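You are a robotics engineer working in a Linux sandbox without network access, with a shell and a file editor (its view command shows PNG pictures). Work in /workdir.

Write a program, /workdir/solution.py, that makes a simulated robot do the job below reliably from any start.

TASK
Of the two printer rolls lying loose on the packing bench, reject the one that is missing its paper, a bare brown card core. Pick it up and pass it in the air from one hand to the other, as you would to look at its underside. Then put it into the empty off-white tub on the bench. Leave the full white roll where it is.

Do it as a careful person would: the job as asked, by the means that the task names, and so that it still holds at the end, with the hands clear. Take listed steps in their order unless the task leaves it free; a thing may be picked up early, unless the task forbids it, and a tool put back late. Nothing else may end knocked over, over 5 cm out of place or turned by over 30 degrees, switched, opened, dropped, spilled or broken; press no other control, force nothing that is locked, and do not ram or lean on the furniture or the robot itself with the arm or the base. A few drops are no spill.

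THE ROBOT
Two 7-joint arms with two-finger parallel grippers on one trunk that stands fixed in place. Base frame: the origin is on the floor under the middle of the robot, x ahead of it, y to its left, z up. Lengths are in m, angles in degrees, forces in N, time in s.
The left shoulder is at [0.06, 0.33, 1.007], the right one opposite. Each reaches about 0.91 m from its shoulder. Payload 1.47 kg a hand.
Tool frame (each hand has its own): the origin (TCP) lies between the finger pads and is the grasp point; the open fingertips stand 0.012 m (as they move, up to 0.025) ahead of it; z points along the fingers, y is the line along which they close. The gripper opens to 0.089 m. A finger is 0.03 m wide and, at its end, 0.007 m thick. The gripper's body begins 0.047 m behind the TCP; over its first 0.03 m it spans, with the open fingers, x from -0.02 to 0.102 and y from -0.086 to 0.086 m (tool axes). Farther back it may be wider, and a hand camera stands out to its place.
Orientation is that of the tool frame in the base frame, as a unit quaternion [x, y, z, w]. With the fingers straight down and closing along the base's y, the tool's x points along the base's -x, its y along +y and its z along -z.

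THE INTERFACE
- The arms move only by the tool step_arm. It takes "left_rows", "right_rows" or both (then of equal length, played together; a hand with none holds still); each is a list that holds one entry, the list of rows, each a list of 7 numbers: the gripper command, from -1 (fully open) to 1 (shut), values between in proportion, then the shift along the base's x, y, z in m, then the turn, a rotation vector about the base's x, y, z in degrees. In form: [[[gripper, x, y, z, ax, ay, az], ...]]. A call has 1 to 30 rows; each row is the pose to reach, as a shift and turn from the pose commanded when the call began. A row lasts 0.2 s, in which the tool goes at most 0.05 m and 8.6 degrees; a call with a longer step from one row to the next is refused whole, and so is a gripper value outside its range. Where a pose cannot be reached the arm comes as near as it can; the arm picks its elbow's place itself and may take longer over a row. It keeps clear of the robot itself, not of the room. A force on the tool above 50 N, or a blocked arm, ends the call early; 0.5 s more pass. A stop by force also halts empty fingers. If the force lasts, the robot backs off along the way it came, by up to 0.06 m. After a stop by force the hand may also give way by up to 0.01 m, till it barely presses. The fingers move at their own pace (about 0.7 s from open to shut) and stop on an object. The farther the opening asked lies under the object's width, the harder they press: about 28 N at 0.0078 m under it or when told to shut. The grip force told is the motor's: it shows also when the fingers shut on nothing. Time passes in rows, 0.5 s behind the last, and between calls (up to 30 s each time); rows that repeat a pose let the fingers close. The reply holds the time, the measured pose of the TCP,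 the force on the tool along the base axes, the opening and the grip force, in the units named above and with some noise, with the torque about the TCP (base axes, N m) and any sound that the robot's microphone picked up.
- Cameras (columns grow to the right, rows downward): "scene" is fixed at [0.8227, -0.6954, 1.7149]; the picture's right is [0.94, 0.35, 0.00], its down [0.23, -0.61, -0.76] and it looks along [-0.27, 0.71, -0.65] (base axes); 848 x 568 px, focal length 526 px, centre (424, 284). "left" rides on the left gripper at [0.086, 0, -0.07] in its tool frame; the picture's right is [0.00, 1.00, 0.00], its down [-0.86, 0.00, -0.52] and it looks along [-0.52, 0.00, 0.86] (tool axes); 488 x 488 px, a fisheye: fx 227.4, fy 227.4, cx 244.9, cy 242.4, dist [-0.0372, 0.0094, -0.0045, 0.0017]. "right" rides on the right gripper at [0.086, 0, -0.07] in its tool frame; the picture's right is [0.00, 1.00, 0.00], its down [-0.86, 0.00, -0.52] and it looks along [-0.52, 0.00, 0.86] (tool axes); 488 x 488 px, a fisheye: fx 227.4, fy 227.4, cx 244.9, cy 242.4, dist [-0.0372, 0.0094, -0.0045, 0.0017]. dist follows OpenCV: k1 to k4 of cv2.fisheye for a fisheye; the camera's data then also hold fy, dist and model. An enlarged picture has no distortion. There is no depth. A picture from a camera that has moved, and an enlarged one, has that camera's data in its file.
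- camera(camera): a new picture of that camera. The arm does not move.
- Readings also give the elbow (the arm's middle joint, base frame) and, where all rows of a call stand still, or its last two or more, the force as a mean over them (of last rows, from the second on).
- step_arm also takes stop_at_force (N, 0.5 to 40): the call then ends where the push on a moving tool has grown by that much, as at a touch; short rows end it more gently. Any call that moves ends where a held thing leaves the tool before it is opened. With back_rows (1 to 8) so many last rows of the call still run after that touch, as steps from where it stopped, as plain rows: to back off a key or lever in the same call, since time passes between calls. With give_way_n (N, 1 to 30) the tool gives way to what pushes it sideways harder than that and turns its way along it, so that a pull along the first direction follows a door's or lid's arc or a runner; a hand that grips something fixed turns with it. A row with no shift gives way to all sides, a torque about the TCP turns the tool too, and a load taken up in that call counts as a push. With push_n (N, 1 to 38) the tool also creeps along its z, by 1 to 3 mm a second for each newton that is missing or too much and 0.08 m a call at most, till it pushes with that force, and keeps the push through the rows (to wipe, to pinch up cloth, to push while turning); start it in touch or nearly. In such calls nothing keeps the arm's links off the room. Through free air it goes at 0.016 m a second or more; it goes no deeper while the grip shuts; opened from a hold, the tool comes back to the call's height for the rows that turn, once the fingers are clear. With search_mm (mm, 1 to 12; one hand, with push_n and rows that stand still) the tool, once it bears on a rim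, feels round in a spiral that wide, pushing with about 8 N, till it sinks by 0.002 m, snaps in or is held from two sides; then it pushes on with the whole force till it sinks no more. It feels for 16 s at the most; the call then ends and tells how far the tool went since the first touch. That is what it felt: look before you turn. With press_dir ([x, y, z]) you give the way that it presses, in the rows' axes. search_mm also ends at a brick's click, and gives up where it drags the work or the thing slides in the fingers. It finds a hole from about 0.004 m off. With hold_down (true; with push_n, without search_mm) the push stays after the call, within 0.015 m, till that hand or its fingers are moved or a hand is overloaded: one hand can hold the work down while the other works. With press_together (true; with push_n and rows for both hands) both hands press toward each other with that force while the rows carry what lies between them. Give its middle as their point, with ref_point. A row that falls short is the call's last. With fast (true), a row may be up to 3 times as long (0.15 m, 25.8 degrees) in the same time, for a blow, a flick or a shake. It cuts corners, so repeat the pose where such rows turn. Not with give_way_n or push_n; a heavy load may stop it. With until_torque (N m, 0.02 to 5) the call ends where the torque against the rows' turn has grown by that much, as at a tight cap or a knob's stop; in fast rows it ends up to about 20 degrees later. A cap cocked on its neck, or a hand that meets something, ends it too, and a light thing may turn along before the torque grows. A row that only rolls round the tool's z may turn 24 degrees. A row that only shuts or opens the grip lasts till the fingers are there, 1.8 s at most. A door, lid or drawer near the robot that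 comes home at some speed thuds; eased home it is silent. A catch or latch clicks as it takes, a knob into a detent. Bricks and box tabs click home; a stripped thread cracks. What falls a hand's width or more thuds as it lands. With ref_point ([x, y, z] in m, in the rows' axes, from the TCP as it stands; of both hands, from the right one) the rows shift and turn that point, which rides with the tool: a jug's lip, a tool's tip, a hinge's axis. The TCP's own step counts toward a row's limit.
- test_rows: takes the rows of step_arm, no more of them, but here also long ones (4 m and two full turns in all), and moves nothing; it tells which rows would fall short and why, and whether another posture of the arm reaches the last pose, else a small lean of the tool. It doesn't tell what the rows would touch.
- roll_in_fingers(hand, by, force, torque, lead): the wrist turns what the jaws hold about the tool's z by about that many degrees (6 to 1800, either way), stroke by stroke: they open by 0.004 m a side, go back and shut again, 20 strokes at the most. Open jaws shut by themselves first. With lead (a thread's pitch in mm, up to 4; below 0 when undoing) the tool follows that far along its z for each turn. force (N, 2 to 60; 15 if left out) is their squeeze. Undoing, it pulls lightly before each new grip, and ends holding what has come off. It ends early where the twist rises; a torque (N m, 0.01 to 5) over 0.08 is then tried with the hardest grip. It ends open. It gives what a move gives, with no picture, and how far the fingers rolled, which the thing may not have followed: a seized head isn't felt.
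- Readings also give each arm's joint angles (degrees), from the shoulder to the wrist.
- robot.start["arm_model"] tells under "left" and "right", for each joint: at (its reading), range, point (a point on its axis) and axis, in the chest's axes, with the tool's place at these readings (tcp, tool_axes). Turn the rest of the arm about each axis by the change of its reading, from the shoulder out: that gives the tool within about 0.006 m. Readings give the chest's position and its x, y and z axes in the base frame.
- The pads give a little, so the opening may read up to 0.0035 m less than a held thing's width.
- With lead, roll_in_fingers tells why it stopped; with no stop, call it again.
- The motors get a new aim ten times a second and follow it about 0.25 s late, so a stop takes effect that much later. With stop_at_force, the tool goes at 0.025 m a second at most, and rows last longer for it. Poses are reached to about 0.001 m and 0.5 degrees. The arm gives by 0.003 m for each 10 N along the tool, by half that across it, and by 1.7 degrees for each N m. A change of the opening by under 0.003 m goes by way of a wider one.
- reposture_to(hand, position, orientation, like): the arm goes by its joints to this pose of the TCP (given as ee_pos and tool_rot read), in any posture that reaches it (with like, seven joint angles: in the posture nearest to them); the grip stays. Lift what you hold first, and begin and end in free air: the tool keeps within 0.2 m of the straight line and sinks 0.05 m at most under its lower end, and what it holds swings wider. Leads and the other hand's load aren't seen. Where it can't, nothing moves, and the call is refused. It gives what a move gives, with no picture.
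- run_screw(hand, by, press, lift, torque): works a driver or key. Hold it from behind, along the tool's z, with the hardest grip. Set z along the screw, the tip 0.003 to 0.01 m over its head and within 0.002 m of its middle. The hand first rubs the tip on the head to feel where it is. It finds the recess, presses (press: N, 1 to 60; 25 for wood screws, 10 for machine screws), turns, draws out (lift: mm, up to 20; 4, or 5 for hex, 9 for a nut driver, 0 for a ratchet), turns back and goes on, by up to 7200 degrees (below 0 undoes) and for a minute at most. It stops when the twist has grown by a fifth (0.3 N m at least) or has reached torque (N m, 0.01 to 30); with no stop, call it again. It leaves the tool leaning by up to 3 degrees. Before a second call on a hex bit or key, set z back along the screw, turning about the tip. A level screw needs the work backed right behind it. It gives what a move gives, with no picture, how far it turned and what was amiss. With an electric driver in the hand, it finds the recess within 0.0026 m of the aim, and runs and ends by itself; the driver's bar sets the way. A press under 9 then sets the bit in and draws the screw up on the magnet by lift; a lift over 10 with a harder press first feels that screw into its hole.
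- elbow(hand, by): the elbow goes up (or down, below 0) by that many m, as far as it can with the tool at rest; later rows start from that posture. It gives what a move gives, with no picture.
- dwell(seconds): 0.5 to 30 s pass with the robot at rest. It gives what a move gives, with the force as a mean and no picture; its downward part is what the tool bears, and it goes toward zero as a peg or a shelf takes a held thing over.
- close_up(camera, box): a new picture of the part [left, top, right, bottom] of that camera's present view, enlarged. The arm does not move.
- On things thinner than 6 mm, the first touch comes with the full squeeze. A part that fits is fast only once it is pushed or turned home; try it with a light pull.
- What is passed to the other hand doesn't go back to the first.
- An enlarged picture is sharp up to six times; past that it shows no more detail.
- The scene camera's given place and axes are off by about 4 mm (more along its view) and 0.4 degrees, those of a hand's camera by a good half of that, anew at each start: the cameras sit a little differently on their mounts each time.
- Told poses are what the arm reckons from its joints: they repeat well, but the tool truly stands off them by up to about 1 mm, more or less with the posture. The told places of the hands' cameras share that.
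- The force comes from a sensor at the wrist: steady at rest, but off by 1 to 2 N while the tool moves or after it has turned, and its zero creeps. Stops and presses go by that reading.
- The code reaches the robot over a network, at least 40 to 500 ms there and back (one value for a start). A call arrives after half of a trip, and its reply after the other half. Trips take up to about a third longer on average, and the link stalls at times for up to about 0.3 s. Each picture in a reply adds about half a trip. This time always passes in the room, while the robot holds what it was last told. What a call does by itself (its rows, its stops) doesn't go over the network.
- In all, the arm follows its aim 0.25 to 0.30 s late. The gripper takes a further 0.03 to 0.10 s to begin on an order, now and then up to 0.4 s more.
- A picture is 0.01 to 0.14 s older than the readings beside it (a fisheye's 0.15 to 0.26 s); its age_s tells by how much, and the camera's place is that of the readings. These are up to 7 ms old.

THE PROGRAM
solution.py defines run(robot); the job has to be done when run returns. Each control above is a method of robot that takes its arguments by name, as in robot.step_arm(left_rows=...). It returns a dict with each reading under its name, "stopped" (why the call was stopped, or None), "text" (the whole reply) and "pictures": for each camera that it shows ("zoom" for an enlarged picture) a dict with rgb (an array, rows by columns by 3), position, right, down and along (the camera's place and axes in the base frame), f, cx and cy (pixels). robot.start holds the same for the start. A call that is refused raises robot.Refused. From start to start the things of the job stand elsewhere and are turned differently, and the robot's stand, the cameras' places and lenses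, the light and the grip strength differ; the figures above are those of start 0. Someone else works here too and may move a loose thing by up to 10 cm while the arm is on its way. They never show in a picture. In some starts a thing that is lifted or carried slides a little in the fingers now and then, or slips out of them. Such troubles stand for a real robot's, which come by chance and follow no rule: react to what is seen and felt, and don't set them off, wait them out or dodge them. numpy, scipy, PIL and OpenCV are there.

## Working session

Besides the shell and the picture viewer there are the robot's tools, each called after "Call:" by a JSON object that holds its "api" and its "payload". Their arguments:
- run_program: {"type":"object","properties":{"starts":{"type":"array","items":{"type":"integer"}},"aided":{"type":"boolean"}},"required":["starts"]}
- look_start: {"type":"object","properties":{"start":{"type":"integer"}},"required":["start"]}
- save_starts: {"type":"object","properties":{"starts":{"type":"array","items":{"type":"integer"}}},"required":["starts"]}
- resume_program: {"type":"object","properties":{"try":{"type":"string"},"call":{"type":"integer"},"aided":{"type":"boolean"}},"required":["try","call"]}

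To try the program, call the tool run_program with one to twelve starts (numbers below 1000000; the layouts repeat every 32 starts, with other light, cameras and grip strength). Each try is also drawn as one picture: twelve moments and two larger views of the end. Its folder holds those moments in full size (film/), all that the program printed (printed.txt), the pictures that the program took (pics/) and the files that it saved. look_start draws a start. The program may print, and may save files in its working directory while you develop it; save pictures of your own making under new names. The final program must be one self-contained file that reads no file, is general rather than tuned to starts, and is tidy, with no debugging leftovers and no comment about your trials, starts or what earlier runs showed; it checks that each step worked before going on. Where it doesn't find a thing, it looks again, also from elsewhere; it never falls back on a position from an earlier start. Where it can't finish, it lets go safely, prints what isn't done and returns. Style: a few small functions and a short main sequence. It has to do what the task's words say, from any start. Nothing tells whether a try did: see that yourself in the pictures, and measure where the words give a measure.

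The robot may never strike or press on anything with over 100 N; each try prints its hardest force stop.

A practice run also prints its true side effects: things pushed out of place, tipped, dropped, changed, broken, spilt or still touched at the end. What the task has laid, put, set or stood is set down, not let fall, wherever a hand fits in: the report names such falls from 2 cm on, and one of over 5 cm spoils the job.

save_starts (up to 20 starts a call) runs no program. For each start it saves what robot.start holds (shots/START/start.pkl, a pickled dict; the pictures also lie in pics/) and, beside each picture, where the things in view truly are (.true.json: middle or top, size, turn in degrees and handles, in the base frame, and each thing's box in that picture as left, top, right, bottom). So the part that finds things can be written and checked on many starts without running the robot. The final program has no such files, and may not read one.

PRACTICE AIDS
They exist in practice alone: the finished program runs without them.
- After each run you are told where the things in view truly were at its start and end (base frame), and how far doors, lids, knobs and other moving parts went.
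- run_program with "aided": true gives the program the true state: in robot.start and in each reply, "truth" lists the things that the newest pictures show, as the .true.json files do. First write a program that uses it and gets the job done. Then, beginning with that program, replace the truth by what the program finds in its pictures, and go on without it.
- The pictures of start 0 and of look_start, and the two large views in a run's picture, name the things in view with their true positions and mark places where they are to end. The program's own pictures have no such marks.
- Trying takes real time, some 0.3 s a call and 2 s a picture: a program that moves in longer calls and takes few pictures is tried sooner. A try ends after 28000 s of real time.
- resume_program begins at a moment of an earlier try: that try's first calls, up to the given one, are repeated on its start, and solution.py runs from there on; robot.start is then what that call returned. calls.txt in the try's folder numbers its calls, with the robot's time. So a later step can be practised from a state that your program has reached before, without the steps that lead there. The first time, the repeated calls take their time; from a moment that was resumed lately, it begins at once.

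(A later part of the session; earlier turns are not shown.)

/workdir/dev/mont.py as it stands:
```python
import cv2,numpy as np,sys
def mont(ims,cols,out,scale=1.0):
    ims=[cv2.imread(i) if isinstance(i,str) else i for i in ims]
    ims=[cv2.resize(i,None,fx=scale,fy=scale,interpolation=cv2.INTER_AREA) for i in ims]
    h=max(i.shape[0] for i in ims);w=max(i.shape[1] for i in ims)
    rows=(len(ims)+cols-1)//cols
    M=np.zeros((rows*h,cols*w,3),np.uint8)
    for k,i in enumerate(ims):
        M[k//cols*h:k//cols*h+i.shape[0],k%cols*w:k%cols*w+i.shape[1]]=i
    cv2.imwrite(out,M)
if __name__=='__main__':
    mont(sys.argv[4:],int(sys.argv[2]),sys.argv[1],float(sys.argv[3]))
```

```bash
cd /workdir; cut -c1-200 runs/006_start17/printed.txt | head -9; python3 dev/mont.py dev/a.png 4 0.9 $(ls runs/006_start17/pics/*.png | grep -v -e 000_ -e scene)
```

```text
[31.5, 30.7, -24.9, 53.8, 12.4, 97.7, 56.5]
left 6.8 None [0.6259, 0.1518, 0.9693] [0.6271 0.1521 0.969 ] [38.2, 26.4, -26.8, 84.3, 12.1, 72.2, 55.1] [-0.5, 2.6, -1.0] 0.0547 0.1 0.089 0.1 [] [{'name': 'spent card core', 'centre': [0.613, 0.138
left 9.4 None [0.6274, 0.1517, 0.9086] [0.6271 0.1521 0.909 ] [37.8, 29.1, -25.6, 90.3, 13.5, 63.7, 54.0] [-1.0, 2.5, -0.7] 0.0547 0.0 0.089 0.0 [] [{'name': 'spent card core', 'centre': [0.613, 0.138
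left 11.3 None [0.6274, 0.152, 0.9083] None [37.8, 29.1, -25.6, 90.3, 13.5, 63.6, 54.0] [-0.8, 2.1, -0.6] 0.0291 16.3 0.089 0.0 [] [{'name': 'spent card core', 'centre': [0.613, 0.138, 0.895], 'size':
left 13.7 None [0.6267, 0.152, 1.1293] [0.6271 0.1521 1.129 ] [29.3, 33.7, -24.5, 45.1, 13.6, 103.4, 56.8] [-0.5, 2.6, -1.2] 0.0291 16.7 0.089 0.0 [] [{'name': 'spent card core', 'centre': [0.612, 0.1
[137.7, -69.3, -72.3, 150.8, 20.6, -65.0, -79.1]
right 19.9 None [0.5339, 0.0592, 1.1152] [0.5338 0.0588 1.115 ] [151.7, -68.5, -81.0, 132.6, 17.1, -59.7, -80.6] [0.3, 0.0, 0.0] 0.0291 15.5 0.0547 0.1 [] [{'name': 'spent card core', 'centre': [0.613
right 22.4 None [0.5758, 0.1006, 1.1152] [0.5762 0.1012 1.115 ] [160.5, -68.0, -86.2, 119.5, 15.7, -54.7, -80.8] [0.2, -0.1, -0.2] 0.0291 16.3 0.0547 0.1 [] [{'name': 'spent card core', 'centre': [0.6
right 25.1 None [0.5757, 0.1002, 1.1152] None [160.4, -68.0, -86.1, 119.6, 15.6, -54.7, -80.8] [0.0, -0.3, 0.0] 0.0285 15.3 0.0288 15.9 [] [{'name': 'spent card core', 'centre': [0.613, 0.138, 1.116],
```

View /workdir/dev/a.png

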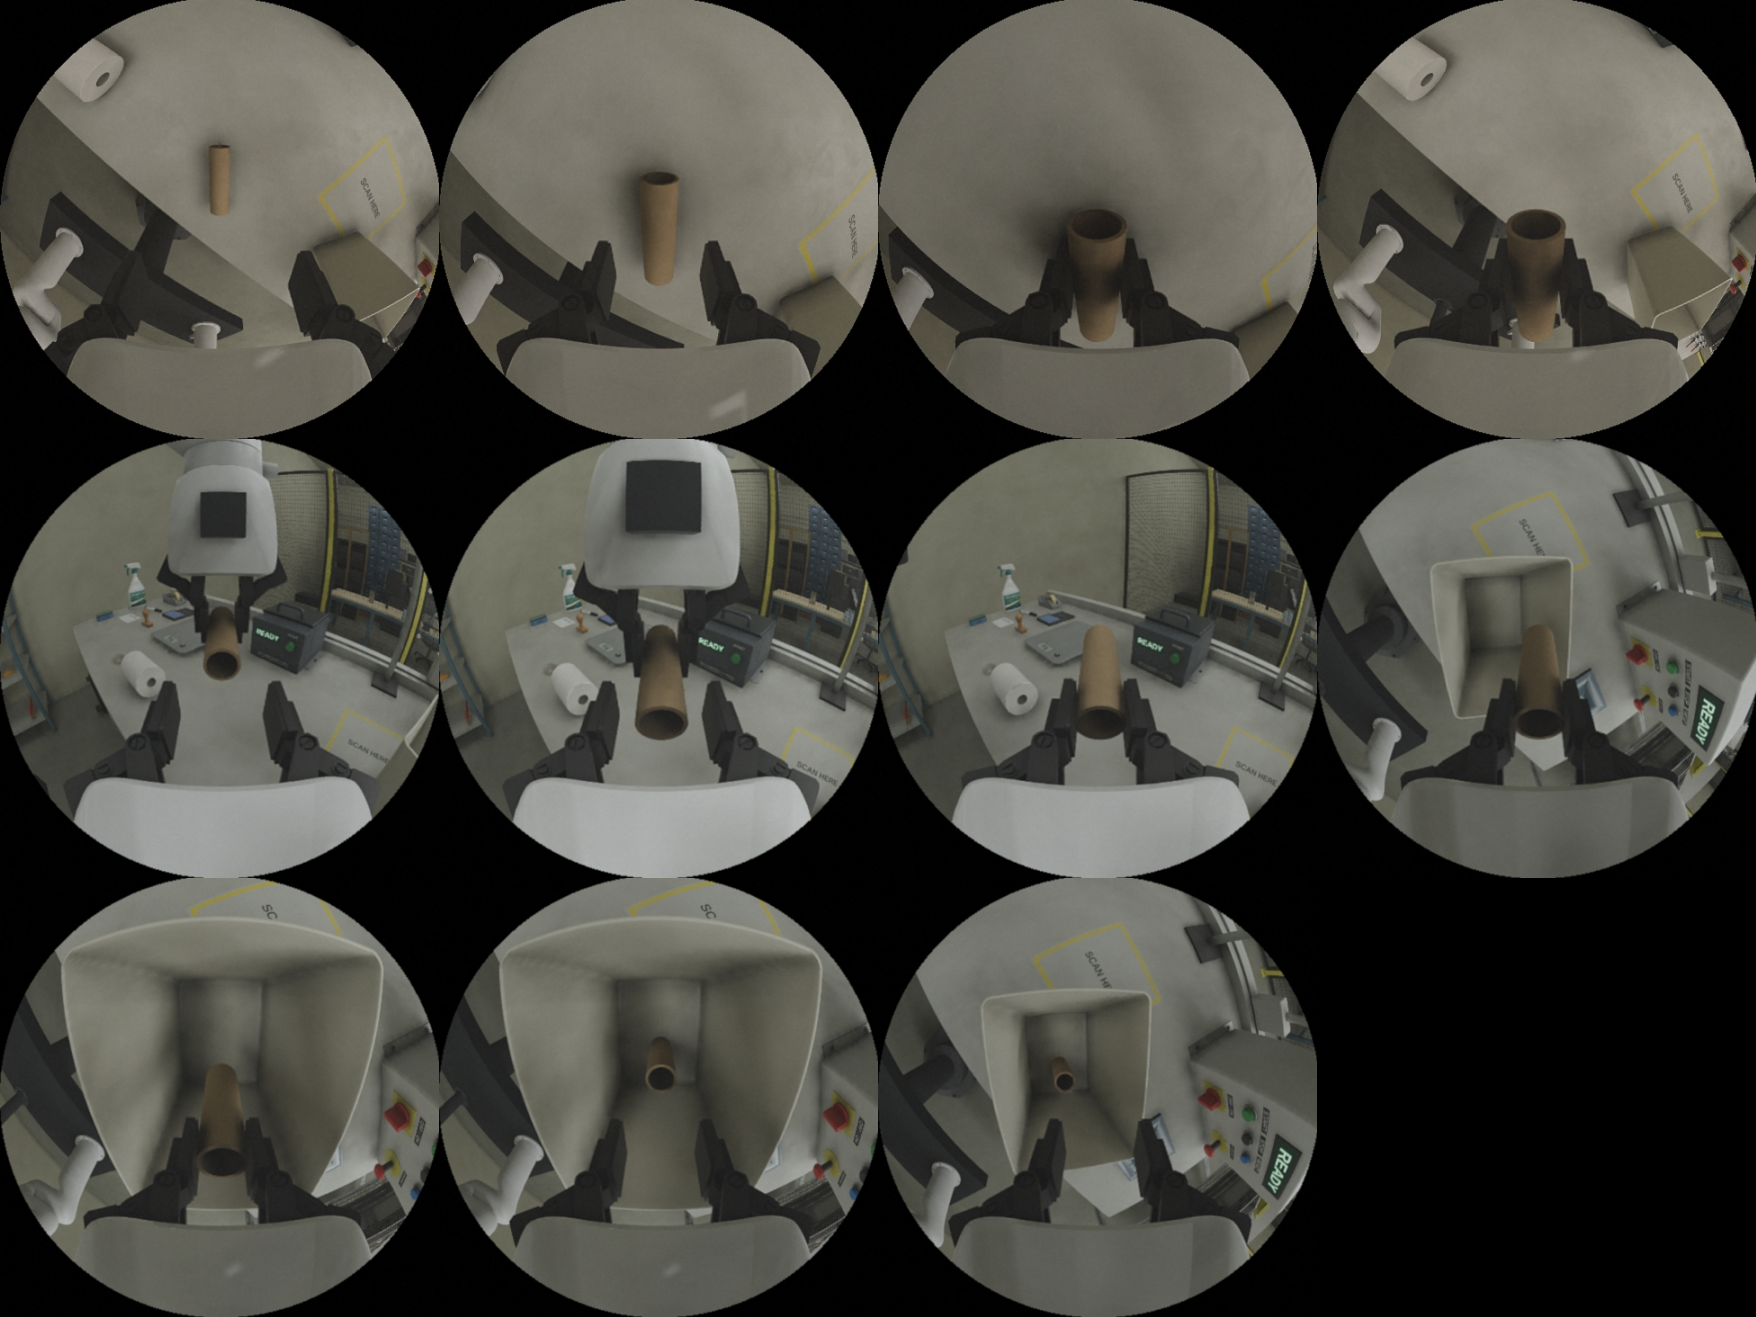

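View /workdir/runs/006_start17/film.png

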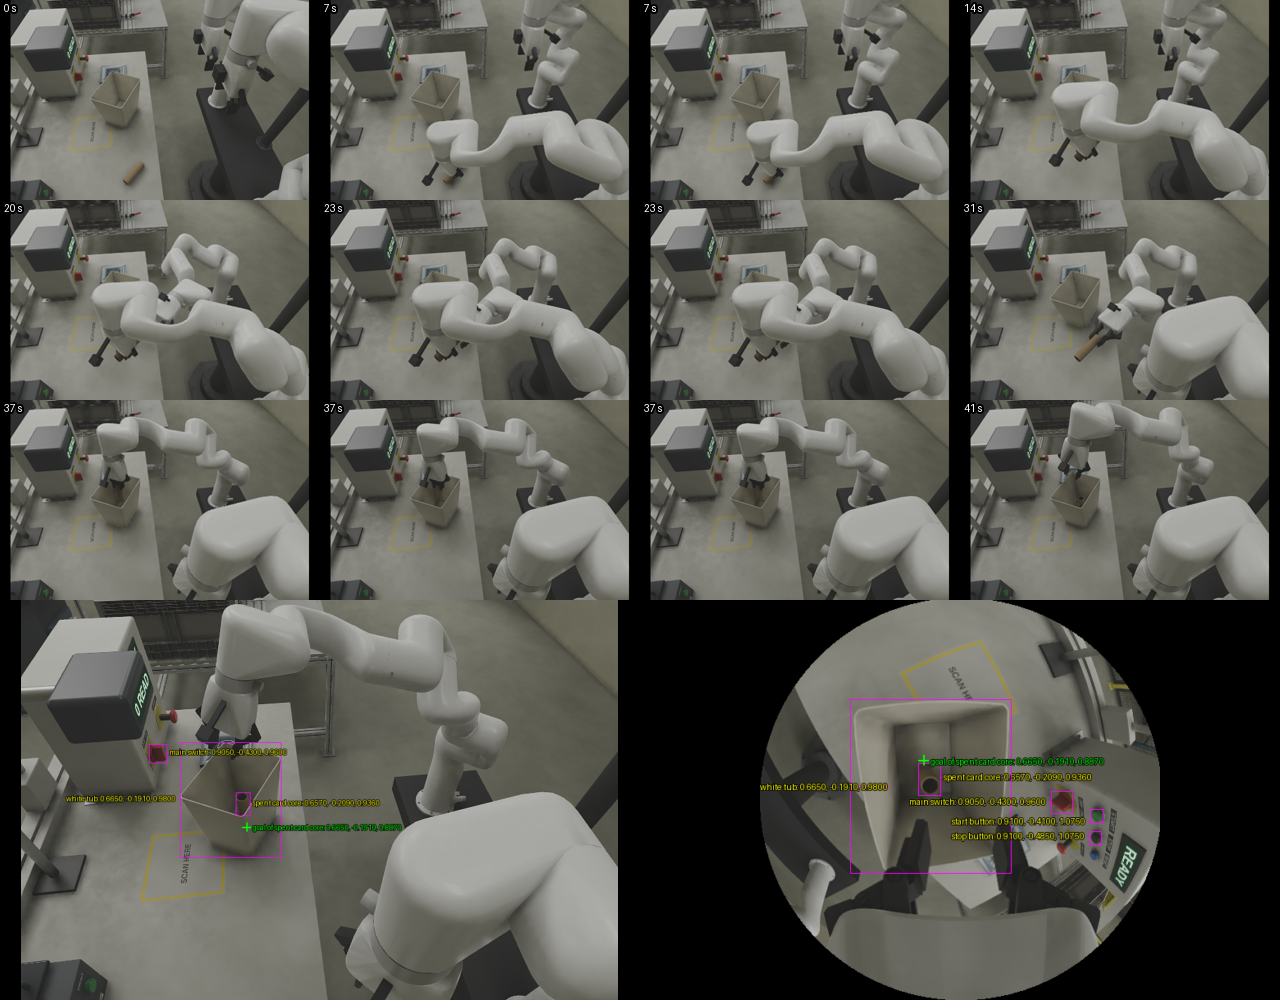

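```bash
cd /workdir; cat > solution.py <<'E'
import numpy as np, pickle, cv2
from scipy.spatial.transform import Rotation
SHOULDER = {"left": np.array([0.06, 0.33, 1.007]), "right": np.array([0.06, -0.33, 1.007])}
def turn(axis, angle):
    i, j = (axis + 1) % 3, (axis + 2) % 3
    m = np.tile(np.eye(4), np.shape(angle) + (1, 1))
    m[..., i, i] = m[..., j, j] = np.cos(angle)
    m[..., j, i] = np.sin(angle)
    m[..., i, j] = -np.sin(angle)
    return m
def shift(x, y, z):
    offset = np.stack(np.broadcast_arrays(x, y, z), -1)
    m = np.tile(np.eye(4), offset.shape[:-1] + (1, 1))
    m[..., :3, 3] = offset
    return m
def facing(hand, x, y):
    return turn(2, np.arctan2(y - SHOULDER[hand][1], x - SHOULDER[hand][0])) @ turn(0, np.pi)
def to_pose(hand, q):
    x, y, z, swing, pitch, roll = np.moveaxis(np.asarray(q, float), -1, 0)
    return shift(x, y, z) @ facing(hand, x, y) @ turn(0, swing) @ turn(1, pitch) @ turn(2, roll)
def to_coords(hand, pose):
    local = facing(hand, *pose[:2, 3]).T @ pose
    return np.r_[pose[:3, 3], Rotation.from_matrix(local[:3, :3]).as_euler("XYZ")]
class B:
    def __init__(s,robot): s.r=robot; s.s=robot.start
    def pose(s,h):
        m=shift(*s.s[h+'_ee_pos']); m[:3,:3]=Rotation.from_quat(s.s[h+'_tool_rot']).as_matrix(); return m
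    def go(s,gap,**goals):
        k={}
        for h,q in goals.items():
            p0=s.pose(h); P=to_pose(h,np.linspace(to_coords(h,p0),q,29)[1:])
            rows=np.c_[np.full(len(P),1-2*gap/0.089),P[:,:3,3]-p0[:3,3],Rotation.from_matrix(P[:,:3,:3]@p0[:3,:3].T).as_rotvec(degrees=True)]
            k[h+'_rows']=[rows.tolist()]
        s.s=s.r.step_arm(**k)
        for h,q in goals.items(): print(h,s.s['stopped'],np.round(np.abs(to_coords(h,s.pose(h))-q).max(),3),np.int32(s.s[h+'_joint angles']))
def run(robot):
    b=B(robot); core,tub=robot.start['truth'][:2]; out=[]
    b.go(0.089,left=[0.56,0.28,1.22,0,0.8,0],right=[0.56,-0.22,1.22,0,0.8,0])
    for c in ('scene','left','right'): out.append(robot.camera(camera=c))
    c=core['centre']
    b.go(0.05,left=[c[0]-0.04,c[1]+0.02,1.02,0,0.5,0]); out.append(robot.camera(camera='left'))
    pickle.dump(out,open('out.pkl','wb'))
E
```

```text
(no output)
```

Call:
{"api": "run_program", "payload": {"starts": [0,1,2,3,4,5,6,7,8,9,10,11], "aided": true}}

```text
start 0: the program ran to its end; ended at 13 s after 6 calls; force stops 0; side effects: none; picture: runs/007_start0/film.png
truly, at the start (base frame, m): spent card core middle [0.829, 0.23, 0.895], turned 58.0 degrees; white tub middle [0.749, -0.226, 0.98], turned -152.0 degrees
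truly, at the end (base frame, m): spent card core middle [0.829, 0.23, 0.895], turned 58.0 degrees; white tub middle [0.749, -0.226, 0.98], turned -152.0 degrees; paper roll middle [0.821, 0.4, 0.92], turned -90.0 degrees; print button middle [1.084, 0.25, 0.96], slid to -0.0 (shut 0.0, open 0.005); kitchen scale tare button middle [0.951, 0.549, 0.899], slid to -0.0 (shut 0.0, open 0.002); printer lid middle [1.22, 0.3, 1.013], turned to -0.0 degrees (shut 0.0, open 100.0)
truly, parts that move: print button slides from 0 (shut) to 5 (open) mm: -0 at the start, -0 to -0 on the way, -0 at the end; printer lid turns from 0 (shut) to 100 (open) degrees: -0 at the start, -0 to -0 on the way, -0 at the end; kitchen scale tare button slides from 0 (shut) to 2 (open) mm: -0 at the start, -0 to -0 on the way, -0 at the end
left None 0.006 [ 11 -24  -4 120  -4  39   2]
right None 0.001 [  1 -23   8 119   7  38  -5]
left None 0.01 [ 9 31 -4 76  3 43 -1]

start 1: the program ran to its end; ended at 14 s after 6 calls; force stops 0; side effects: none; picture: runs/007_start1/film.png
truly, at the start (base frame, m): spent card core middle [0.681, 0.368, 0.895], turned -4.0 degrees; white tub middle [0.707, -0.176, 0.98], turned 163.0 degrees
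truly, at the end (base frame, m): spent card core middle [0.681, 0.368, 0.895], turned -4.0 degrees; white tub middle [0.707, -0.176, 0.98], turned 163.0 degrees; paper roll middle [0.58, 0.45, 0.92], turned -90.0 degrees; kitchen scale tare button middle [0.801, 0.599, 0.899], slid to -0.0 (shut 0.0, open 0.002); print button middle [0.934, 0.3, 0.96], slid to -0.0 (shut 0.0, open 0.005); start button middle [0.91, -0.31, 1.075], slid to -0.0 (shut 0.0, open 0.005); kitchen scale middle [0.9, 0.67, 0.889], turned -90.0 degrees; stop button middle [0.91, -0.385, 1.075], slid to -0.0 (shut 0.0, open 0.005); printer lid middle [1.07, 0.35, 1.013], turned to -0.0 degrees (shut 0.0, open 100.0); main switch middle [0.905, -0.33, 0.96], turned to 90.0 degrees (shut 0.0, open 90.0); reset button middle [0.91, -0.46, 1.075], slid to -0.0 (shut 0.0, open 0.005)
truly, parts that move: start button slides from 0 (shut) to 5 (open) mm: -0 at the start, -0 to -0 on the way, -0 at the end; stop button slides from 0 (shut) to 5 (open) mm: -0 at the start, -0 to -0 on the way, -0 at the end; reset button slides from 0 (shut) to 5 (open) mm: -0 at the start, -0 to -0 on the way, -0 at the end; main switch turns from 0 (shut) to 90 (open) degrees: 90 at the start, 90 to 90 on the way, 90 at the end; kitchen scale tare button slides from 0 (shut) to 2 (open) mm: -0 at the start, -0 to -0 on the way, -0 at the end; print button slides from 0 (shut) to 5 (open) mm: -0 at the start, -0 to -0 on the way, -0 at the end; printer lid turns from 0 (shut) to 100 (open) degrees: -0 at the start, -0 to -0 on the way, -0 at the end
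left None 0.004 [ 30 -26 -19 120 -17  40  12]
right None 0.007 [  5 -23   5 118   4  38  -3]
left None 0.004 [ 27   2 -33 117   2  32  -1]

start 2: the program ran to its end; ended at 13 s after 6 calls; force stops 0; side effects: none; picture: runs/007_start2/film.png
truly, at the start (base frame, m): spent card core middle [0.655, 0.206, 0.895], turned 63.0 degrees; white tub middle [0.832, -0.048, 0.98], turned 45.0 degrees
truly, at the end (base frame, m): spent card core middle [0.655, 0.206, 0.895], turned 63.0 degrees; white tub middle [0.832, -0.048, 0.98], turned 45.0 degrees; paper roll middle [0.72, 0.358, 0.92], turned -90.0 degrees; kitchen scale tare button middle [0.901, 0.449, 0.899], slid to -0.0 (shut 0.0, open 0.002); print button middle [1.034, 0.15, 0.96], slid to -0.0 (shut 0.0, open 0.005)
truly, parts that move: kitchen scale tare button slides from 0 (shut) to 2 (open) mm: -0 at the start, -0 to -0 on the way, -0 at the end; print button slides from 0 (shut) to 5 (open) mm: -0 at the start, -0 to -0 on the way, -0 at the end
left None 0.002 [  5 -24   0 120   0  38   0]
right None 0.004 [  3 -23   7 119   6  38  -4]
left None 0.006 [  7  -2   2 121   0  31   0]

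start 3: the program ran to its end; ended at 16 s after 6 calls; force stops 0; side effects: none; picture: runs/007_start3/film.png
truly, at the start (base frame, m): spent card core middle [0.579, 0.195, 0.895], turned -56.0 degrees; white tub middle [0.582, -0.175, 0.98], turned 78.0 degrees
truly, at the end (base frame, m): spent card core middle [0.579, 0.195, 0.895], turned -56.0 degrees; white tub middle [0.582, -0.175, 0.98], turned 78.0 degrees; paper roll middle [0.654, 0.35, 0.92], turned -90.0 degrees; print button middle [0.934, 0.2, 0.96], slid to -0.0 (shut 0.0, open 0.005); kitchen scale tare button middle [0.801, 0.499, 0.899], slid to -0.0 (shut 0.0, open 0.002); start button middle [0.91, -0.41, 1.075], slid to -0.0 (shut 0.0, open 0.005)
truly, parts that move: start button slides from 0 (shut) to 5 (open) mm: -0 at the start, -0 to -0 on the way, -0 at the end; print button slides from 0 (shut) to 5 (open) mm: -0 at the start, -0 to -0 on the way, -0 at the end; kitchen scale tare button slides from 0 (shut) to 2 (open) mm: -0 at the start, -0 to -0 on the way, -0 at the end
left None 0.005 [ 11 -25  -4 120  -4  38   3]
right None 0.004 [  6 -23   4 119   3  37  -2]
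left None 0.006 [ 16 -15  -2 135  -1  31   0]

start 4: the program ran to its end; ended at 15 s after 6 calls; force stops 0; side effects: none; picture: runs/007_start4/film.png
truly, at the start (base frame, m): spent card core middle [0.732, 0.232, 0.895], turned 0.0 degrees; white tub middle [0.74, -0.183, 0.98], turned -84.0 degrees
truly, at the end (base frame, m): spent card core middle [0.732, 0.232, 0.895], turned 0.0 degrees; white tub middle [0.74, -0.183, 0.98], turned -84.0 degrees; paper roll middle [0.622, 0.4, 0.92], turned -90.0 degrees; print button middle [0.984, 0.25, 0.96], slid to -0.0 (shut 0.0, open 0.005); kitchen scale tare button middle [0.851, 0.549, 0.899], slid to -0.0 (shut 0.0, open 0.002); printer lid middle [1.12, 0.3, 1.013], turned to -0.0 degrees (shut 0.0, open 100.0); start button middle [0.96, -0.36, 1.075], slid to -0.0 (shut 0.0, open 0.005)
truly, parts that move: start button slides from 0 (shut) to 5 (open) mm: -0 at the start, -0 to -0 on the way, -0 at the end; print button slides from 0 (shut) to 5 (open) mm: -0 at the start, -0 to -0 on the way, -0 at the end; kitchen scale tare button slides from 0 (shut) to 2 (open) mm: -0 at the start, -0 to -0 on the way, -0 at the end; printer lid turns from 0 (shut) to 100 (open) degrees: -0 at the start, -0 to -0 on the way, -0 at the end
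left None 0.006 [ 20 -25 -11 120 -10  39   7]
right None 0.007 [  5 -23   5 118   4  38  -3]
left None 0.007 [ 20  11 -14 105   5  34  -4]

start 5: the program ran to its end; ended at 15 s after 6 calls; force stops 0; side effects: none; picture: runs/007_start5/film.png
truly, at the start (base frame, m): spent card core middle [0.834, 0.248, 0.895], turned 151.0 degrees; white tub middle [0.814, -0.004, 0.98], turned -104.0 degrees
truly, at the end (base frame, m): spent card core middle [0.834, 0.248, 0.895], turned 151.0 degrees; white tub middle [0.814, -0.004, 0.98], turned -104.0 degrees; paper roll middle [0.82, 0.384, 0.92], turned -90.0 degrees; kitchen scale tare button middle [1.001, 0.499, 0.899], slid to -0.0 (shut 0.0, open 0.002); print button middle [1.134, 0.2, 0.96], slid to -0.0 (shut 0.0, open 0.005); kitchen scale middle [1.1, 0.57, 0.889], turned -90.0 degrees
truly, parts that move: print button slides from 0 (shut) to 5 (open) mm: -0 at the start, -0 to -0 on the way, -0 at the end; kitchen scale tare button slides from 0 (shut) to 2 (open) mm: -0 at the start, -0 to -0 on the way, -0 at the end
left None 0.004 [ -3 -25   7 120   6  39  -4]
right None 0.002 [  2 -23   7 119   6  38  -4]
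left None 0.002 [ 0 32  7 74 -5 44  3]

start 6: the program ran to its end; ended at 15 s after 6 calls; force stops 0; side effects: none; picture: runs/007_start6/film.png
truly, at the start (base frame, m): spent card core middle [0.714, 0.194, 0.895], turned -16.0 degrees; white tub middle [0.683, -0.334, 0.98], turned -165.0 degrees
truly, at the end (base frame, m): spent card core middle [0.714, 0.194, 0.895], turned -16.0 degrees; white tub middle [0.683, -0.334, 0.98], turned -165.0 degrees; paper roll middle [0.689, 0.3, 0.92], turned -90.0 degrees; kitchen scale tare button middle [0.901, 0.449, 0.899], slid to -0.0 (shut 0.0, open 0.002); print button middle [1.034, 0.15, 0.96], slid to -0.0 (shut 0.0, open 0.005)
truly, parts that move: kitchen scale tare button slides from 0 (shut) to 2 (open) mm: -0 at the start, -0 to -0 on the way, -0 at the end; print button slides from 0 (shut) to 5 (open) mm: -0 at the start, -0 to -0 on the way, -0 at the end
left None 0.003 [ -1 -25   5 120   4  38  -3]
right None 0.004 [  5 -23   5 119   4  38  -3]
left None 0.004 [  1   9  10 107  -3  34   2]

start 7: the program ran to its end; ended at 13 s after 6 calls; force stops 0; side effects: none; picture: runs/007_start7/film.png
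truly, at the start (base frame, m): spent card core middle [0.675, 0.347, 0.895], turned -152.0 degrees; white tub middle [0.808, 0.006, 0.98], turned -150.0 degrees
truly, at the end (base frame, m): spent card core middle [0.675, 0.347, 0.895], turned -152.0 degrees; white tub middle [0.808, 0.006, 0.98], turned -150.0 degrees; paper roll middle [0.72, 0.496, 0.92], turned -90.0 degrees; kitchen scale tare button middle [0.901, 0.599, 0.899], slid to -0.0 (shut 0.0, open 0.002); print button middle [1.034, 0.3, 0.96], slid to -0.0 (shut 0.0, open 0.005)
truly, parts that move: print button slides from 0 (shut) to 5 (open) mm: -0 at the start, -0 to -0 on the way, -0 at the end; kitchen scale tare button slides from 0 (shut) to 2 (open) mm: -0 at the start, -0 to -0 on the way, -0 at the end
left None 0.006 [  3 -24   1 120   1  38  -1]
right None 0.005 [  4 -23   6 119   5  38  -3]
left None 0.004 [ -1   0  -2 118   0  32   0]

start 8: the program ran to its end; ended at 14 s after 6 calls; force stops 0; side effects: none; picture: runs/007_start8/film.png
truly, at the start (base frame, m): spent card core middle [0.625, 0.185, 0.895], turned 34.0 degrees; white tub middle [0.667, -0.081, 0.98], turned 118.0 degrees
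truly, at the end (base frame, m): spent card core middle [0.625, 0.185, 0.895], turned 34.0 degrees; white tub middle [0.667, -0.081, 0.98], turned 118.0 degrees; paper roll middle [0.64, 0.35, 0.92], turned -90.0 degrees; print button middle [0.984, 0.2, 0.96], slid to -0.0 (shut 0.0, open 0.005); kitchen scale tare button middle [0.851, 0.499, 0.899], slid to -0.0 (shut 0.0, open 0.002)
truly, parts that move: print button slides from 0 (shut) to 5 (open) mm: -0 at the start, -0 to -0 on the way, -0 at the end; kitchen scale tare button slides from 0 (shut) to 2 (open) mm: -0 at the start, -0 to -0 on the way, -0 at the end
left None 0.005 [  0 -25   4 120   4  38  -2]
right None 0.006 [  0 -23   9 119   7  38  -5]
left None 0.003 [  3  -6   9 126   1  31  -1]

start 9: the program ran to its end; ended at 14 s after 6 calls; force stops 0; side effects: none; picture: runs/007_start9/film.png
truly, at the start (base frame, m): spent card core middle [0.665, 0.16, 0.895], turned 138.0 degrees; white tub middle [0.79, -0.217, 0.98], turned -102.0 degrees
truly, at the end (base frame, m): spent card core middle [0.665, 0.16, 0.895], turned 138.0 degrees; white tub middle [0.79, -0.217, 0.98], turned -102.0 degrees; paper roll middle [0.773, 0.3, 0.92], turned -90.0 degrees; kitchen scale tare button middle [0.901, 0.449, 0.899], slid to -0.0 (shut 0.0, open 0.002); print button middle [1.034, 0.15, 0.96], slid to -0.0 (shut 0.0, open 0.005)
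truly, parts that move: kitchen scale tare button slides from 0 (shut) to 2 (open) mm: -0 at the start, -0 to -0 on the way, -0 at the end; print button slides from 0 (shut) to 5 (open) mm: -0 at the start, -0 to -0 on the way, -0 at the end
left None 0.002 [  4 -25   1 120   0  38   0]
right None 0.006 [  6 -23   4 119   3  38  -2]
left None 0.002 [  8   2   6 116   0  32   0]

start 10: the program ran to its end; ended at 14 s after 6 calls; force stops 0; side effects: none; picture: runs/007_start10/film.png
truly, at the start (base frame, m): spent card core middle [0.765, 0.198, 0.895], turned -14.0 degrees; white tub middle [0.824, -0.336, 0.98], turned -26.0 degrees
truly, at the end (base frame, m): spent card core middle [0.765, 0.198, 0.895], turned -14.0 degrees; white tub middle [0.824, -0.336, 0.98], turned -26.0 degrees; paper roll middle [0.826, 0.3, 0.92], turned -90.0 degrees; kitchen scale tare button middle [0.951, 0.449, 0.899], slid to -0.0 (shut 0.0, open 0.002); print button middle [1.084, 0.15, 0.96], slid to -0.0 (shut 0.0, open 0.005)
truly, parts that move: kitchen scale tare button slides from 0 (shut) to 2 (open) mm: -0 at the start, -0 to -0 on the way, -0 at the end; print button slides from 0 (shut) to 5 (open) mm: -0 at the start, -0 to -0 on the way, -0 at the end
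left None 0.009 [  0 -25   5 120   4  39  -3]
right None 0.002 [ 17 -23  -3 119  -3  38   2]
left None 0.005 [ 2 19  8 95 -4 37  2]

start 11: the program ran to its end; ended at 14 s after 6 calls; force stops 0; side effects: none; picture: runs/007_start11/film.png
truly, at the start (base frame, m): spent card core middle [0.609, 0.32, 0.895], turned 104.0 degrees; white tub middle [0.685, 0.028, 0.98], turned 99.0 degrees
truly, at the end (base frame, m): spent card core middle [0.609, 0.32, 0.895], turned 104.0 degrees; white tub middle [0.685, 0.028, 0.98], turned 99.0 degrees; paper roll middle [0.729, 0.45, 0.92], turned -90.0 degrees; kitchen scale tare button middle [0.851, 0.599, 0.899], slid to -0.0 (shut 0.0, open 0.002); print button middle [0.984, 0.3, 0.96], slid to -0.0 (shut 0.0, open 0.005); start button middle [0.96, -0.31, 1.075], slid to -0.0 (shut 0.0, open 0.005)
truly, parts that move: start button slides from 0 (shut) to 5 (open) mm: -0 at the start, -0 to -0 on the way, -0 at the end; kitchen scale tare button slides from 0 (shut) to 2 (open) mm: -0 at the start, -0 to -0 on the way, -0 at the end; print button slides from 0 (shut) to 5 (open) mm: -0 at the start, -0 to -0 on the way, -0 at the end
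left None 0.002 [  4 -24   1 120   0  38   0]
right None 0.004 [  5 -23   5 119   4  37  -3]
left None 0.001 [  0 -12  -1 132   0  31   0]
```

Call:
{"api": "run_program", "payload": {"starts": [12,13,14,15,16,17,18,19,20,21,22,23], "aided": true}}

```text
start 12: the program ran to its end; ended at 13 s after 6 calls; force stops 0; side effects: none; picture: runs/008_start12/film.png
truly, at the start (base frame, m): spent card core middle [0.808, 0.151, 0.895], turned 168.0 degrees; white tub middle [0.811, -0.121, 0.98], turned 79.0 degrees
truly, at the end (base frame, m): spent card core middle [0.808, 0.151, 0.895], turned 168.0 degrees; white tub middle [0.811, -0.121, 0.98], turned 79.0 degrees; paper roll middle [0.77, 0.418, 0.92], turned -90.0 degrees; print button middle [1.084, 0.2, 0.96], slid to -0.0 (shut 0.0, open 0.005); kitchen scale tare button middle [0.951, 0.499, 0.899], slid to -0.0 (shut 0.0, open 0.002)
truly, parts that move: print button slides from 0 (shut) to 5 (open) mm: -0 at the start, -0 to -0 on the way, -0 at the end; kitchen scale tare button slides from 0 (shut) to 2 (open) mm: -0 at the start, -0 to -0 on the way, -0 at the end
left None 0.006 [  0 -25   4 120   4  38  -3]
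right None 0.007 [ 25 -23 -10 118  -8  38   5]
left None 0.002 [ 6 30  8 78 -6 42  3]

start 13: the program ran to its end; ended at 15 s after 6 calls; force stops 0; side effects: none; picture: runs/008_start13/film.png
truly, at the start (base frame, m): spent card core middle [0.795, 0.142, 0.895], turned -26.0 degrees; white tub middle [0.735, -0.203, 0.98], turned -57.0 degrees
truly, at the end (base frame, m): spent card core middle [0.795, 0.142, 0.895], turned -26.0 degrees; white tub middle [0.735, -0.203, 0.98], turned -57.0 degrees; paper roll middle [0.808, 0.3, 0.92], turned -90.0 degrees; print button middle [1.084, 0.15, 0.96], slid to -0.0 (shut 0.0, open 0.005); kitchen scale tare button middle [0.951, 0.449, 0.899], slid to -0.0 (shut 0.0, open 0.002)
truly, parts that move: print button slides from 0 (shut) to 5 (open) mm: -0 at the start, -0 to -0 on the way, -0 at the end; kitchen scale tare button slides from 0 (shut) to 2 (open) mm: -0 at the start, -0 to -0 on the way, -0 at the end
left None 0.007 [  3 -25   1 120   1  38   0]
right None 0.007 [ 33 -24 -16 118 -13  39   9]
left None 0.003 [ 9 27  5 82 -3 41  2]

start 14: the program ran to its end; ended at 13 s after 6 calls; force stops 0; side effects: none; picture: runs/008_start14/film.png
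truly, at the start (base frame, m): spent card core middle [0.768, 0.265, 0.895], turned 96.0 degrees; white tub middle [0.846, -0.297, 0.98], turned 101.0 degrees
truly, at the end (base frame, m): spent card core middle [0.768, 0.265, 0.895], turned 96.0 degrees; white tub middle [0.846, -0.297, 0.98], turned 101.0 degrees; paper roll middle [0.863, 0.35, 0.92], turned -90.0 degrees; kitchen scale tare button middle [1.001, 0.499, 0.899], slid to -0.0 (shut 0.0, open 0.002); print button middle [1.134, 0.2, 0.96], slid to -0.0 (shut 0.0, open 0.005)
truly, parts that move: print button slides from 0 (shut) to 5 (open) mm: -0 at the start, -0 to -0 on the way, -0 at the end; kitchen scale tare button slides from 0 (shut) to 2 (open) mm: -0 at the start, -0 to -0 on the way, -0 at the end
left None 0.003 [ -2 -25   6 120   5  38  -4]
right None 0.003 [  5 -23   5 119   4  38  -3]
left None 0.004 [-2 18  7 96 -3 37  2]

start 15: the program ran to its end; ended at 13 s after 6 calls; force stops 0; side effects: none; picture: runs/008_start15/film.png
truly, at the start (base frame, m): spent card core middle [0.78, 0.206, 0.895], turned 51.0 degrees; white tub middle [0.753, -0.063, 0.98], turned -25.0 degrees
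truly, at the end (base frame, m): spent card core middle [0.78, 0.206, 0.895], turned 51.0 degrees; white tub middle [0.753, -0.063, 0.98], turned -25.0 degrees; paper roll middle [0.72, 0.342, 0.92], turned -90.0 degrees; kitchen scale tare button middle [0.901, 0.449, 0.899], slid to -0.0 (shut 0.0, open 0.002); print button middle [1.034, 0.15, 0.96], slid to -0.0 (shut 0.0, open 0.005); kitchen scale middle [1.0, 0.52, 0.889], turned -90.0 degrees; printer lid middle [1.17, 0.2, 1.013], turned to -0.0 degrees (shut 0.0, open 100.0)
truly, parts that move: kitchen scale tare button slides from 0 (shut) to 2 (open) mm: -0 at the start, -0 to -0 on the way, -0 at the end; print button slides from 0 (shut) to 5 (open) mm: -0 at the start, -0 to -0 on the way, -0 at the end; printer lid turns from 0 (shut) to 100 (open) degrees: -0 at the start, -0 to -0 on the way, -0 at the end
left None 0.003 [ 30 -26 -19 120 -17  39  12]
right None 0.007 [  5 -23   6 119   4  38  -3]
left None 0.002 [ 30  23 -26  90  16  40  -9]

start 16: the program ran to its end; ended at 13 s after 6 calls; force stops 0; side effects: none; picture: runs/008_start16/film.png
truly, at the start (base frame, m): spent card core middle [0.737, 0.222, 0.895], turned -35.0 degrees; white tub middle [0.726, -0.018, 0.98], turned 129.0 degrees
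truly, at the end (base frame, m): spent card core middle [0.737, 0.222, 0.895], turned -35.0 degrees; white tub middle [0.726, -0.018, 0.98], turned 129.0 degrees; paper roll middle [0.67, 0.408, 0.92], turned -90.0 degrees; kitchen scale tare button middle [0.851, 0.449, 0.899], slid to -0.0 (shut 0.0, open 0.002); print button middle [0.984, 0.15, 0.96], slid to -0.0 (shut 0.0, open 0.005); kitchen scale middle [0.95, 0.52, 0.889], turned -90.0 degrees; printer lid middle [1.12, 0.2, 1.013], turned to -0.0 degrees (shut 0.0, open 100.0)
truly, parts that move: kitchen scale tare button slides from 0 (shut) to 2 (open) mm: -0 at the start, -0 to -0 on the way, -0 at the end; print button slides from 0 (shut) to 5 (open) mm: -0 at the start, -0 to -0 on the way, -0 at the end; printer lid turns from 0 (shut) to 100 (open) degrees: -0 at the start, -0 to -0 on the way, -0 at the end
left None 0.008 [  6 -25   0 120   0  38   0]
right None 0.004 [  2 -23   7 119   6  38  -4]
left None 0.009 [  7  13   0 102  -1  35   0]

start 17: the program ran to its end; ended at 15 s after 6 calls; force stops 0; side effects: none; picture: runs/008_start17/film.png
truly, at the start (base frame, m): spent card core middle [0.613, 0.138, 0.895], turned 45.0 degrees; white tub middle [0.665, -0.191, 0.98], turned 62.0 degrees
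truly, at the end (base frame, m): spent card core middle [0.613, 0.138, 0.895], turned 45.0 degrees; white tub middle [0.665, -0.191, 0.98], turned 62.0 degrees; paper roll middle [0.62, 0.423, 0.92], turned -90.0 degrees; print button middle [0.934, 0.2, 0.96], slid to -0.0 (shut 0.0, open 0.005); start button middle [0.91, -0.41, 1.075], slid to -0.0 (shut 0.0, open 0.005); kitchen scale tare button middle [0.801, 0.499, 0.899], slid to -0.0 (shut 0.0, open 0.002)
truly, parts that move: start button slides from 0 (shut) to 5 (open) mm: -0 at the start, -0 to -0 on the way, -0 at the end; print button slides from 0 (shut) to 5 (open) mm: -0 at the start, -0 to -0 on the way, -0 at the end; kitchen scale tare button slides from 0 (shut) to 2 (open) mm: -0 at the start, -0 to -0 on the way, -0 at the end
left None 0.004 [ -3 -25   7 120   6  38  -4]
right None 0.008 [  2 -23   8 119   7  38  -5]
left None 0.005 [  2  -6  15 126   3  31  -2]

start 18: the program ran to its end; ended at 15 s after 6 calls; force stops 0; side effects: none; picture: runs/008_start18/film.png
truly, at the start (base frame, m): spent card core middle [0.785, 0.211, 0.895], turned 101.0 degrees; white tub middle [0.872, -0.122, 0.98], turned 148.0 degrees
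truly, at the end (base frame, m): spent card core middle [0.785, 0.211, 0.895], turned 101.0 degrees; white tub middle [0.872, -0.122, 0.98], turned 148.0 degrees; paper roll middle [0.758, 0.4, 0.92], turned -90.0 degrees; print button middle [1.134, 0.25, 0.96], slid to -0.0 (shut 0.0, open 0.005); kitchen scale tare button middle [1.001, 0.549, 0.899], slid to -0.0 (shut 0.0, open 0.002)
truly, parts that move: print button slides from 0 (shut) to 5 (open) mm: -0 at the start, -0 to -0 on the way, -0 at the end; kitchen scale tare button slides from 0 (shut) to 2 (open) mm: -0 at the start, -0 to -0 on the way, -0 at the end
left None 0.005 [  8 -24  -1 120  -1  38   1]
right None 0.004 [  5 -23   5 119   4  37  -3]
left None 0.005 [ 9 22 -1 90  1 38  0]

start 19: the program ran to its end; ended at 13 s after 6 calls; force stops 0; side effects: none; picture: runs/008_start19/film.png
truly, at the start (base frame, m): spent card core middle [0.683, 0.243, 0.895], turned 156.0 degrees; white tub middle [0.771, -0.099, 0.98], turned 100.0 degrees
truly, at the end (base frame, m): spent card core middle [0.683, 0.243, 0.895], turned 156.0 degrees; white tub middle [0.771, -0.099, 0.98], turned 100.0 degrees; paper roll middle [0.737, 0.4, 0.92], turned -90.0 degrees; print button middle [0.984, 0.25, 0.96], slid to -0.0 (shut 0.0, open 0.005); kitchen scale tare button middle [0.851, 0.549, 0.899], slid to -0.0 (shut 0.0, open 0.002); start button middle [0.96, -0.36, 1.075], slid to -0.0 (shut 0.0, open 0.005)
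truly, parts that move: start button slides from 0 (shut) to 5 (open) mm: -0 at the start, -0 to -0 on the way, -0 at the end; print button slides from 0 (shut) to 5 (open) mm: -0 at the start, -0 to -0 on the way, -0 at the end; kitchen scale tare button slides from 0 (shut) to 2 (open) mm: -0 at the start, -0 to -0 on the way, -0 at the end
left None 0.005 [  7 -24  -1 120  -1  38   0]
right None 0.003 [  1 -23   8 119   6  38  -4]
left None 0.006 [  7   2  -1 116   0  32   0]

start 20: the program ran to its end; ended at 14 s after 6 calls; force stops 0; side effects: none; picture: runs/008_start20/film.png
truly, at the start (base frame, m): spent card core middle [0.732, 0.189, 0.895], turned -99.0 degrees; white tub middle [0.794, -0.126, 0.98], turned -115.0 degrees
truly, at the end (base frame, m): spent card core middle [0.732, 0.189, 0.895], turned -99.0 degrees; white tub middle [0.794, -0.126, 0.98], turned -115.0 degrees; paper roll middle [0.824, 0.4, 0.92], turned -90.0 degrees; print button middle [1.084, 0.25, 0.96], slid to -0.0 (shut 0.0, open 0.005); kitchen scale tare button middle [0.951, 0.549, 0.899], slid to -0.0 (shut 0.0, open 0.002)
truly, parts that move: print button slides from 0 (shut) to 5 (open) mm: -0 at the start, -0 to -0 on the way, -0 at the end; kitchen scale tare button slides from 0 (shut) to 2 (open) mm: -0 at the start, -0 to -0 on the way, -0 at the end
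left None 0.004 [ 10 -24  -3 120  -3  38   2]
right None 0.005 [  6 -23   4 119   3  38  -2]
left None 0.004 [ 13  12  -2 103   0  35   0]

start 21: the program ran to its end; ended at 14 s after 6 calls; force stops 0; side effects: none; picture: runs/008_start21/film.png
truly, at the start (base frame, m): spent card core middle [0.703, 0.162, 0.895], turned 29.0 degrees; white tub middle [0.717, -0.242, 0.98], turned 12.0 degrees
truly, at the end (base frame, m): spent card core middle [0.703, 0.162, 0.895], turned 29.0 degrees; white tub middle [0.717, -0.242, 0.98], turned 12.0 degrees; paper roll middle [0.72, 0.289, 0.92], turned -90.0 degrees; kitchen scale tare button middle [0.901, 0.399, 0.899], slid to -0.0 (shut 0.0, open 0.002); print button middle [1.034, 0.1, 0.96], slid to -0.0 (shut 0.0, open 0.005)
truly, parts that move: print button slides from 0 (shut) to 5 (open) mm: -0 at the start, -0 to -0 on the way, -0 at the end; kitchen scale tare button slides from 0 (shut) to 2 (open) mm: -0 at the start, -0 to -0 on the way, -0 at the end
left None 0.003 [ -2 -25   6 120   5  38  -4]
right None 0.005 [  6 -23   5 119   3  38  -2]
left None 0.006 [  1   9  13 108  -3  34   2]

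start 22: the program ran to its end; ended at 13 s after 6 calls; force stops 0; side effects: none; picture: runs/008_start22/film.png
truly, at the start (base frame, m): spent card core middle [0.729, 0.161, 0.895], turned -38.0 degrees; white tub middle [0.794, -0.198, 0.98], turned -169.0 degrees
truly, at the end (base frame, m): spent card core middle [0.729, 0.161, 0.895], turned -38.0 degrees; white tub middle [0.794, -0.198, 0.98], turned -169.0 degrees; paper roll middle [0.72, 0.402, 0.92], turned -90.0 degrees; print button middle [1.034, 0.2, 0.96], slid to -0.0 (shut 0.0, open 0.005); kitchen scale tare button middle [0.901, 0.499, 0.899], slid to -0.0 (shut 0.0, open 0.002)
truly, parts that move: print button slides from 0 (shut) to 5 (open) mm: -0 at the start, -0 to -0 on the way, -0 at the end; kitchen scale tare button slides from 0 (shut) to 2 (open) mm: -0 at the start, -0 to -0 on the way, -0 at the end
left None 0.008 [ -1 -25   5 120   5  38  -4]
right None 0.002 [  5 -23   5 119   4  38  -3]
left None 0.004 [  2  13  11 102  -5  35   3]

start 23: the program ran to its end; ended at 13 s after 6 calls; force stops 0; side effects: none; picture: runs/008_start23/film.png
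truly, at the start (base frame, m): spent card core middle [0.767, 0.133, 0.895], turned 116.0 degrees; white tub middle [0.791, -0.232, 0.98], turned -157.0 degrees
truly, at the end (base frame, m): spent card core middle [0.767, 0.133, 0.895], turned 116.0 degrees; white tub middle [0.791, -0.232, 0.98], turned -157.0 degrees; paper roll middle [0.77, 0.383, 0.92], turned -90.0 degrees; print button middle [1.084, 0.2, 0.96], slid to -0.0 (shut 0.0, open 0.005); kitchen scale tare button middle [0.951, 0.499, 0.899], slid to -0.0 (shut 0.0, open 0.002)
truly, parts that move: print button slides from 0 (shut) to 5 (open) mm: -0 at the start, -0 to -0 on the way, -0 at the end; kitchen scale tare button slides from 0 (shut) to 2 (open) mm: -0 at the start, -0 to -0 on the way, -0 at the end
left None 0.004 [ -2 -25   6 120   5  39  -4]
right None 0.003 [  6 -23   4 119   3  38  -2]
left None 0.004 [ 4 22 12 90 -7 38  4]
```

```bash
cd /workdir; python3 dev/mont.py dev/a.png 3 0.85 $(for i in 007_start5 007_start6 008_start16; do ls runs/$i/pics/*.png | grep -v -e 000_ -e scene; done)
```

```text
(no output)
```

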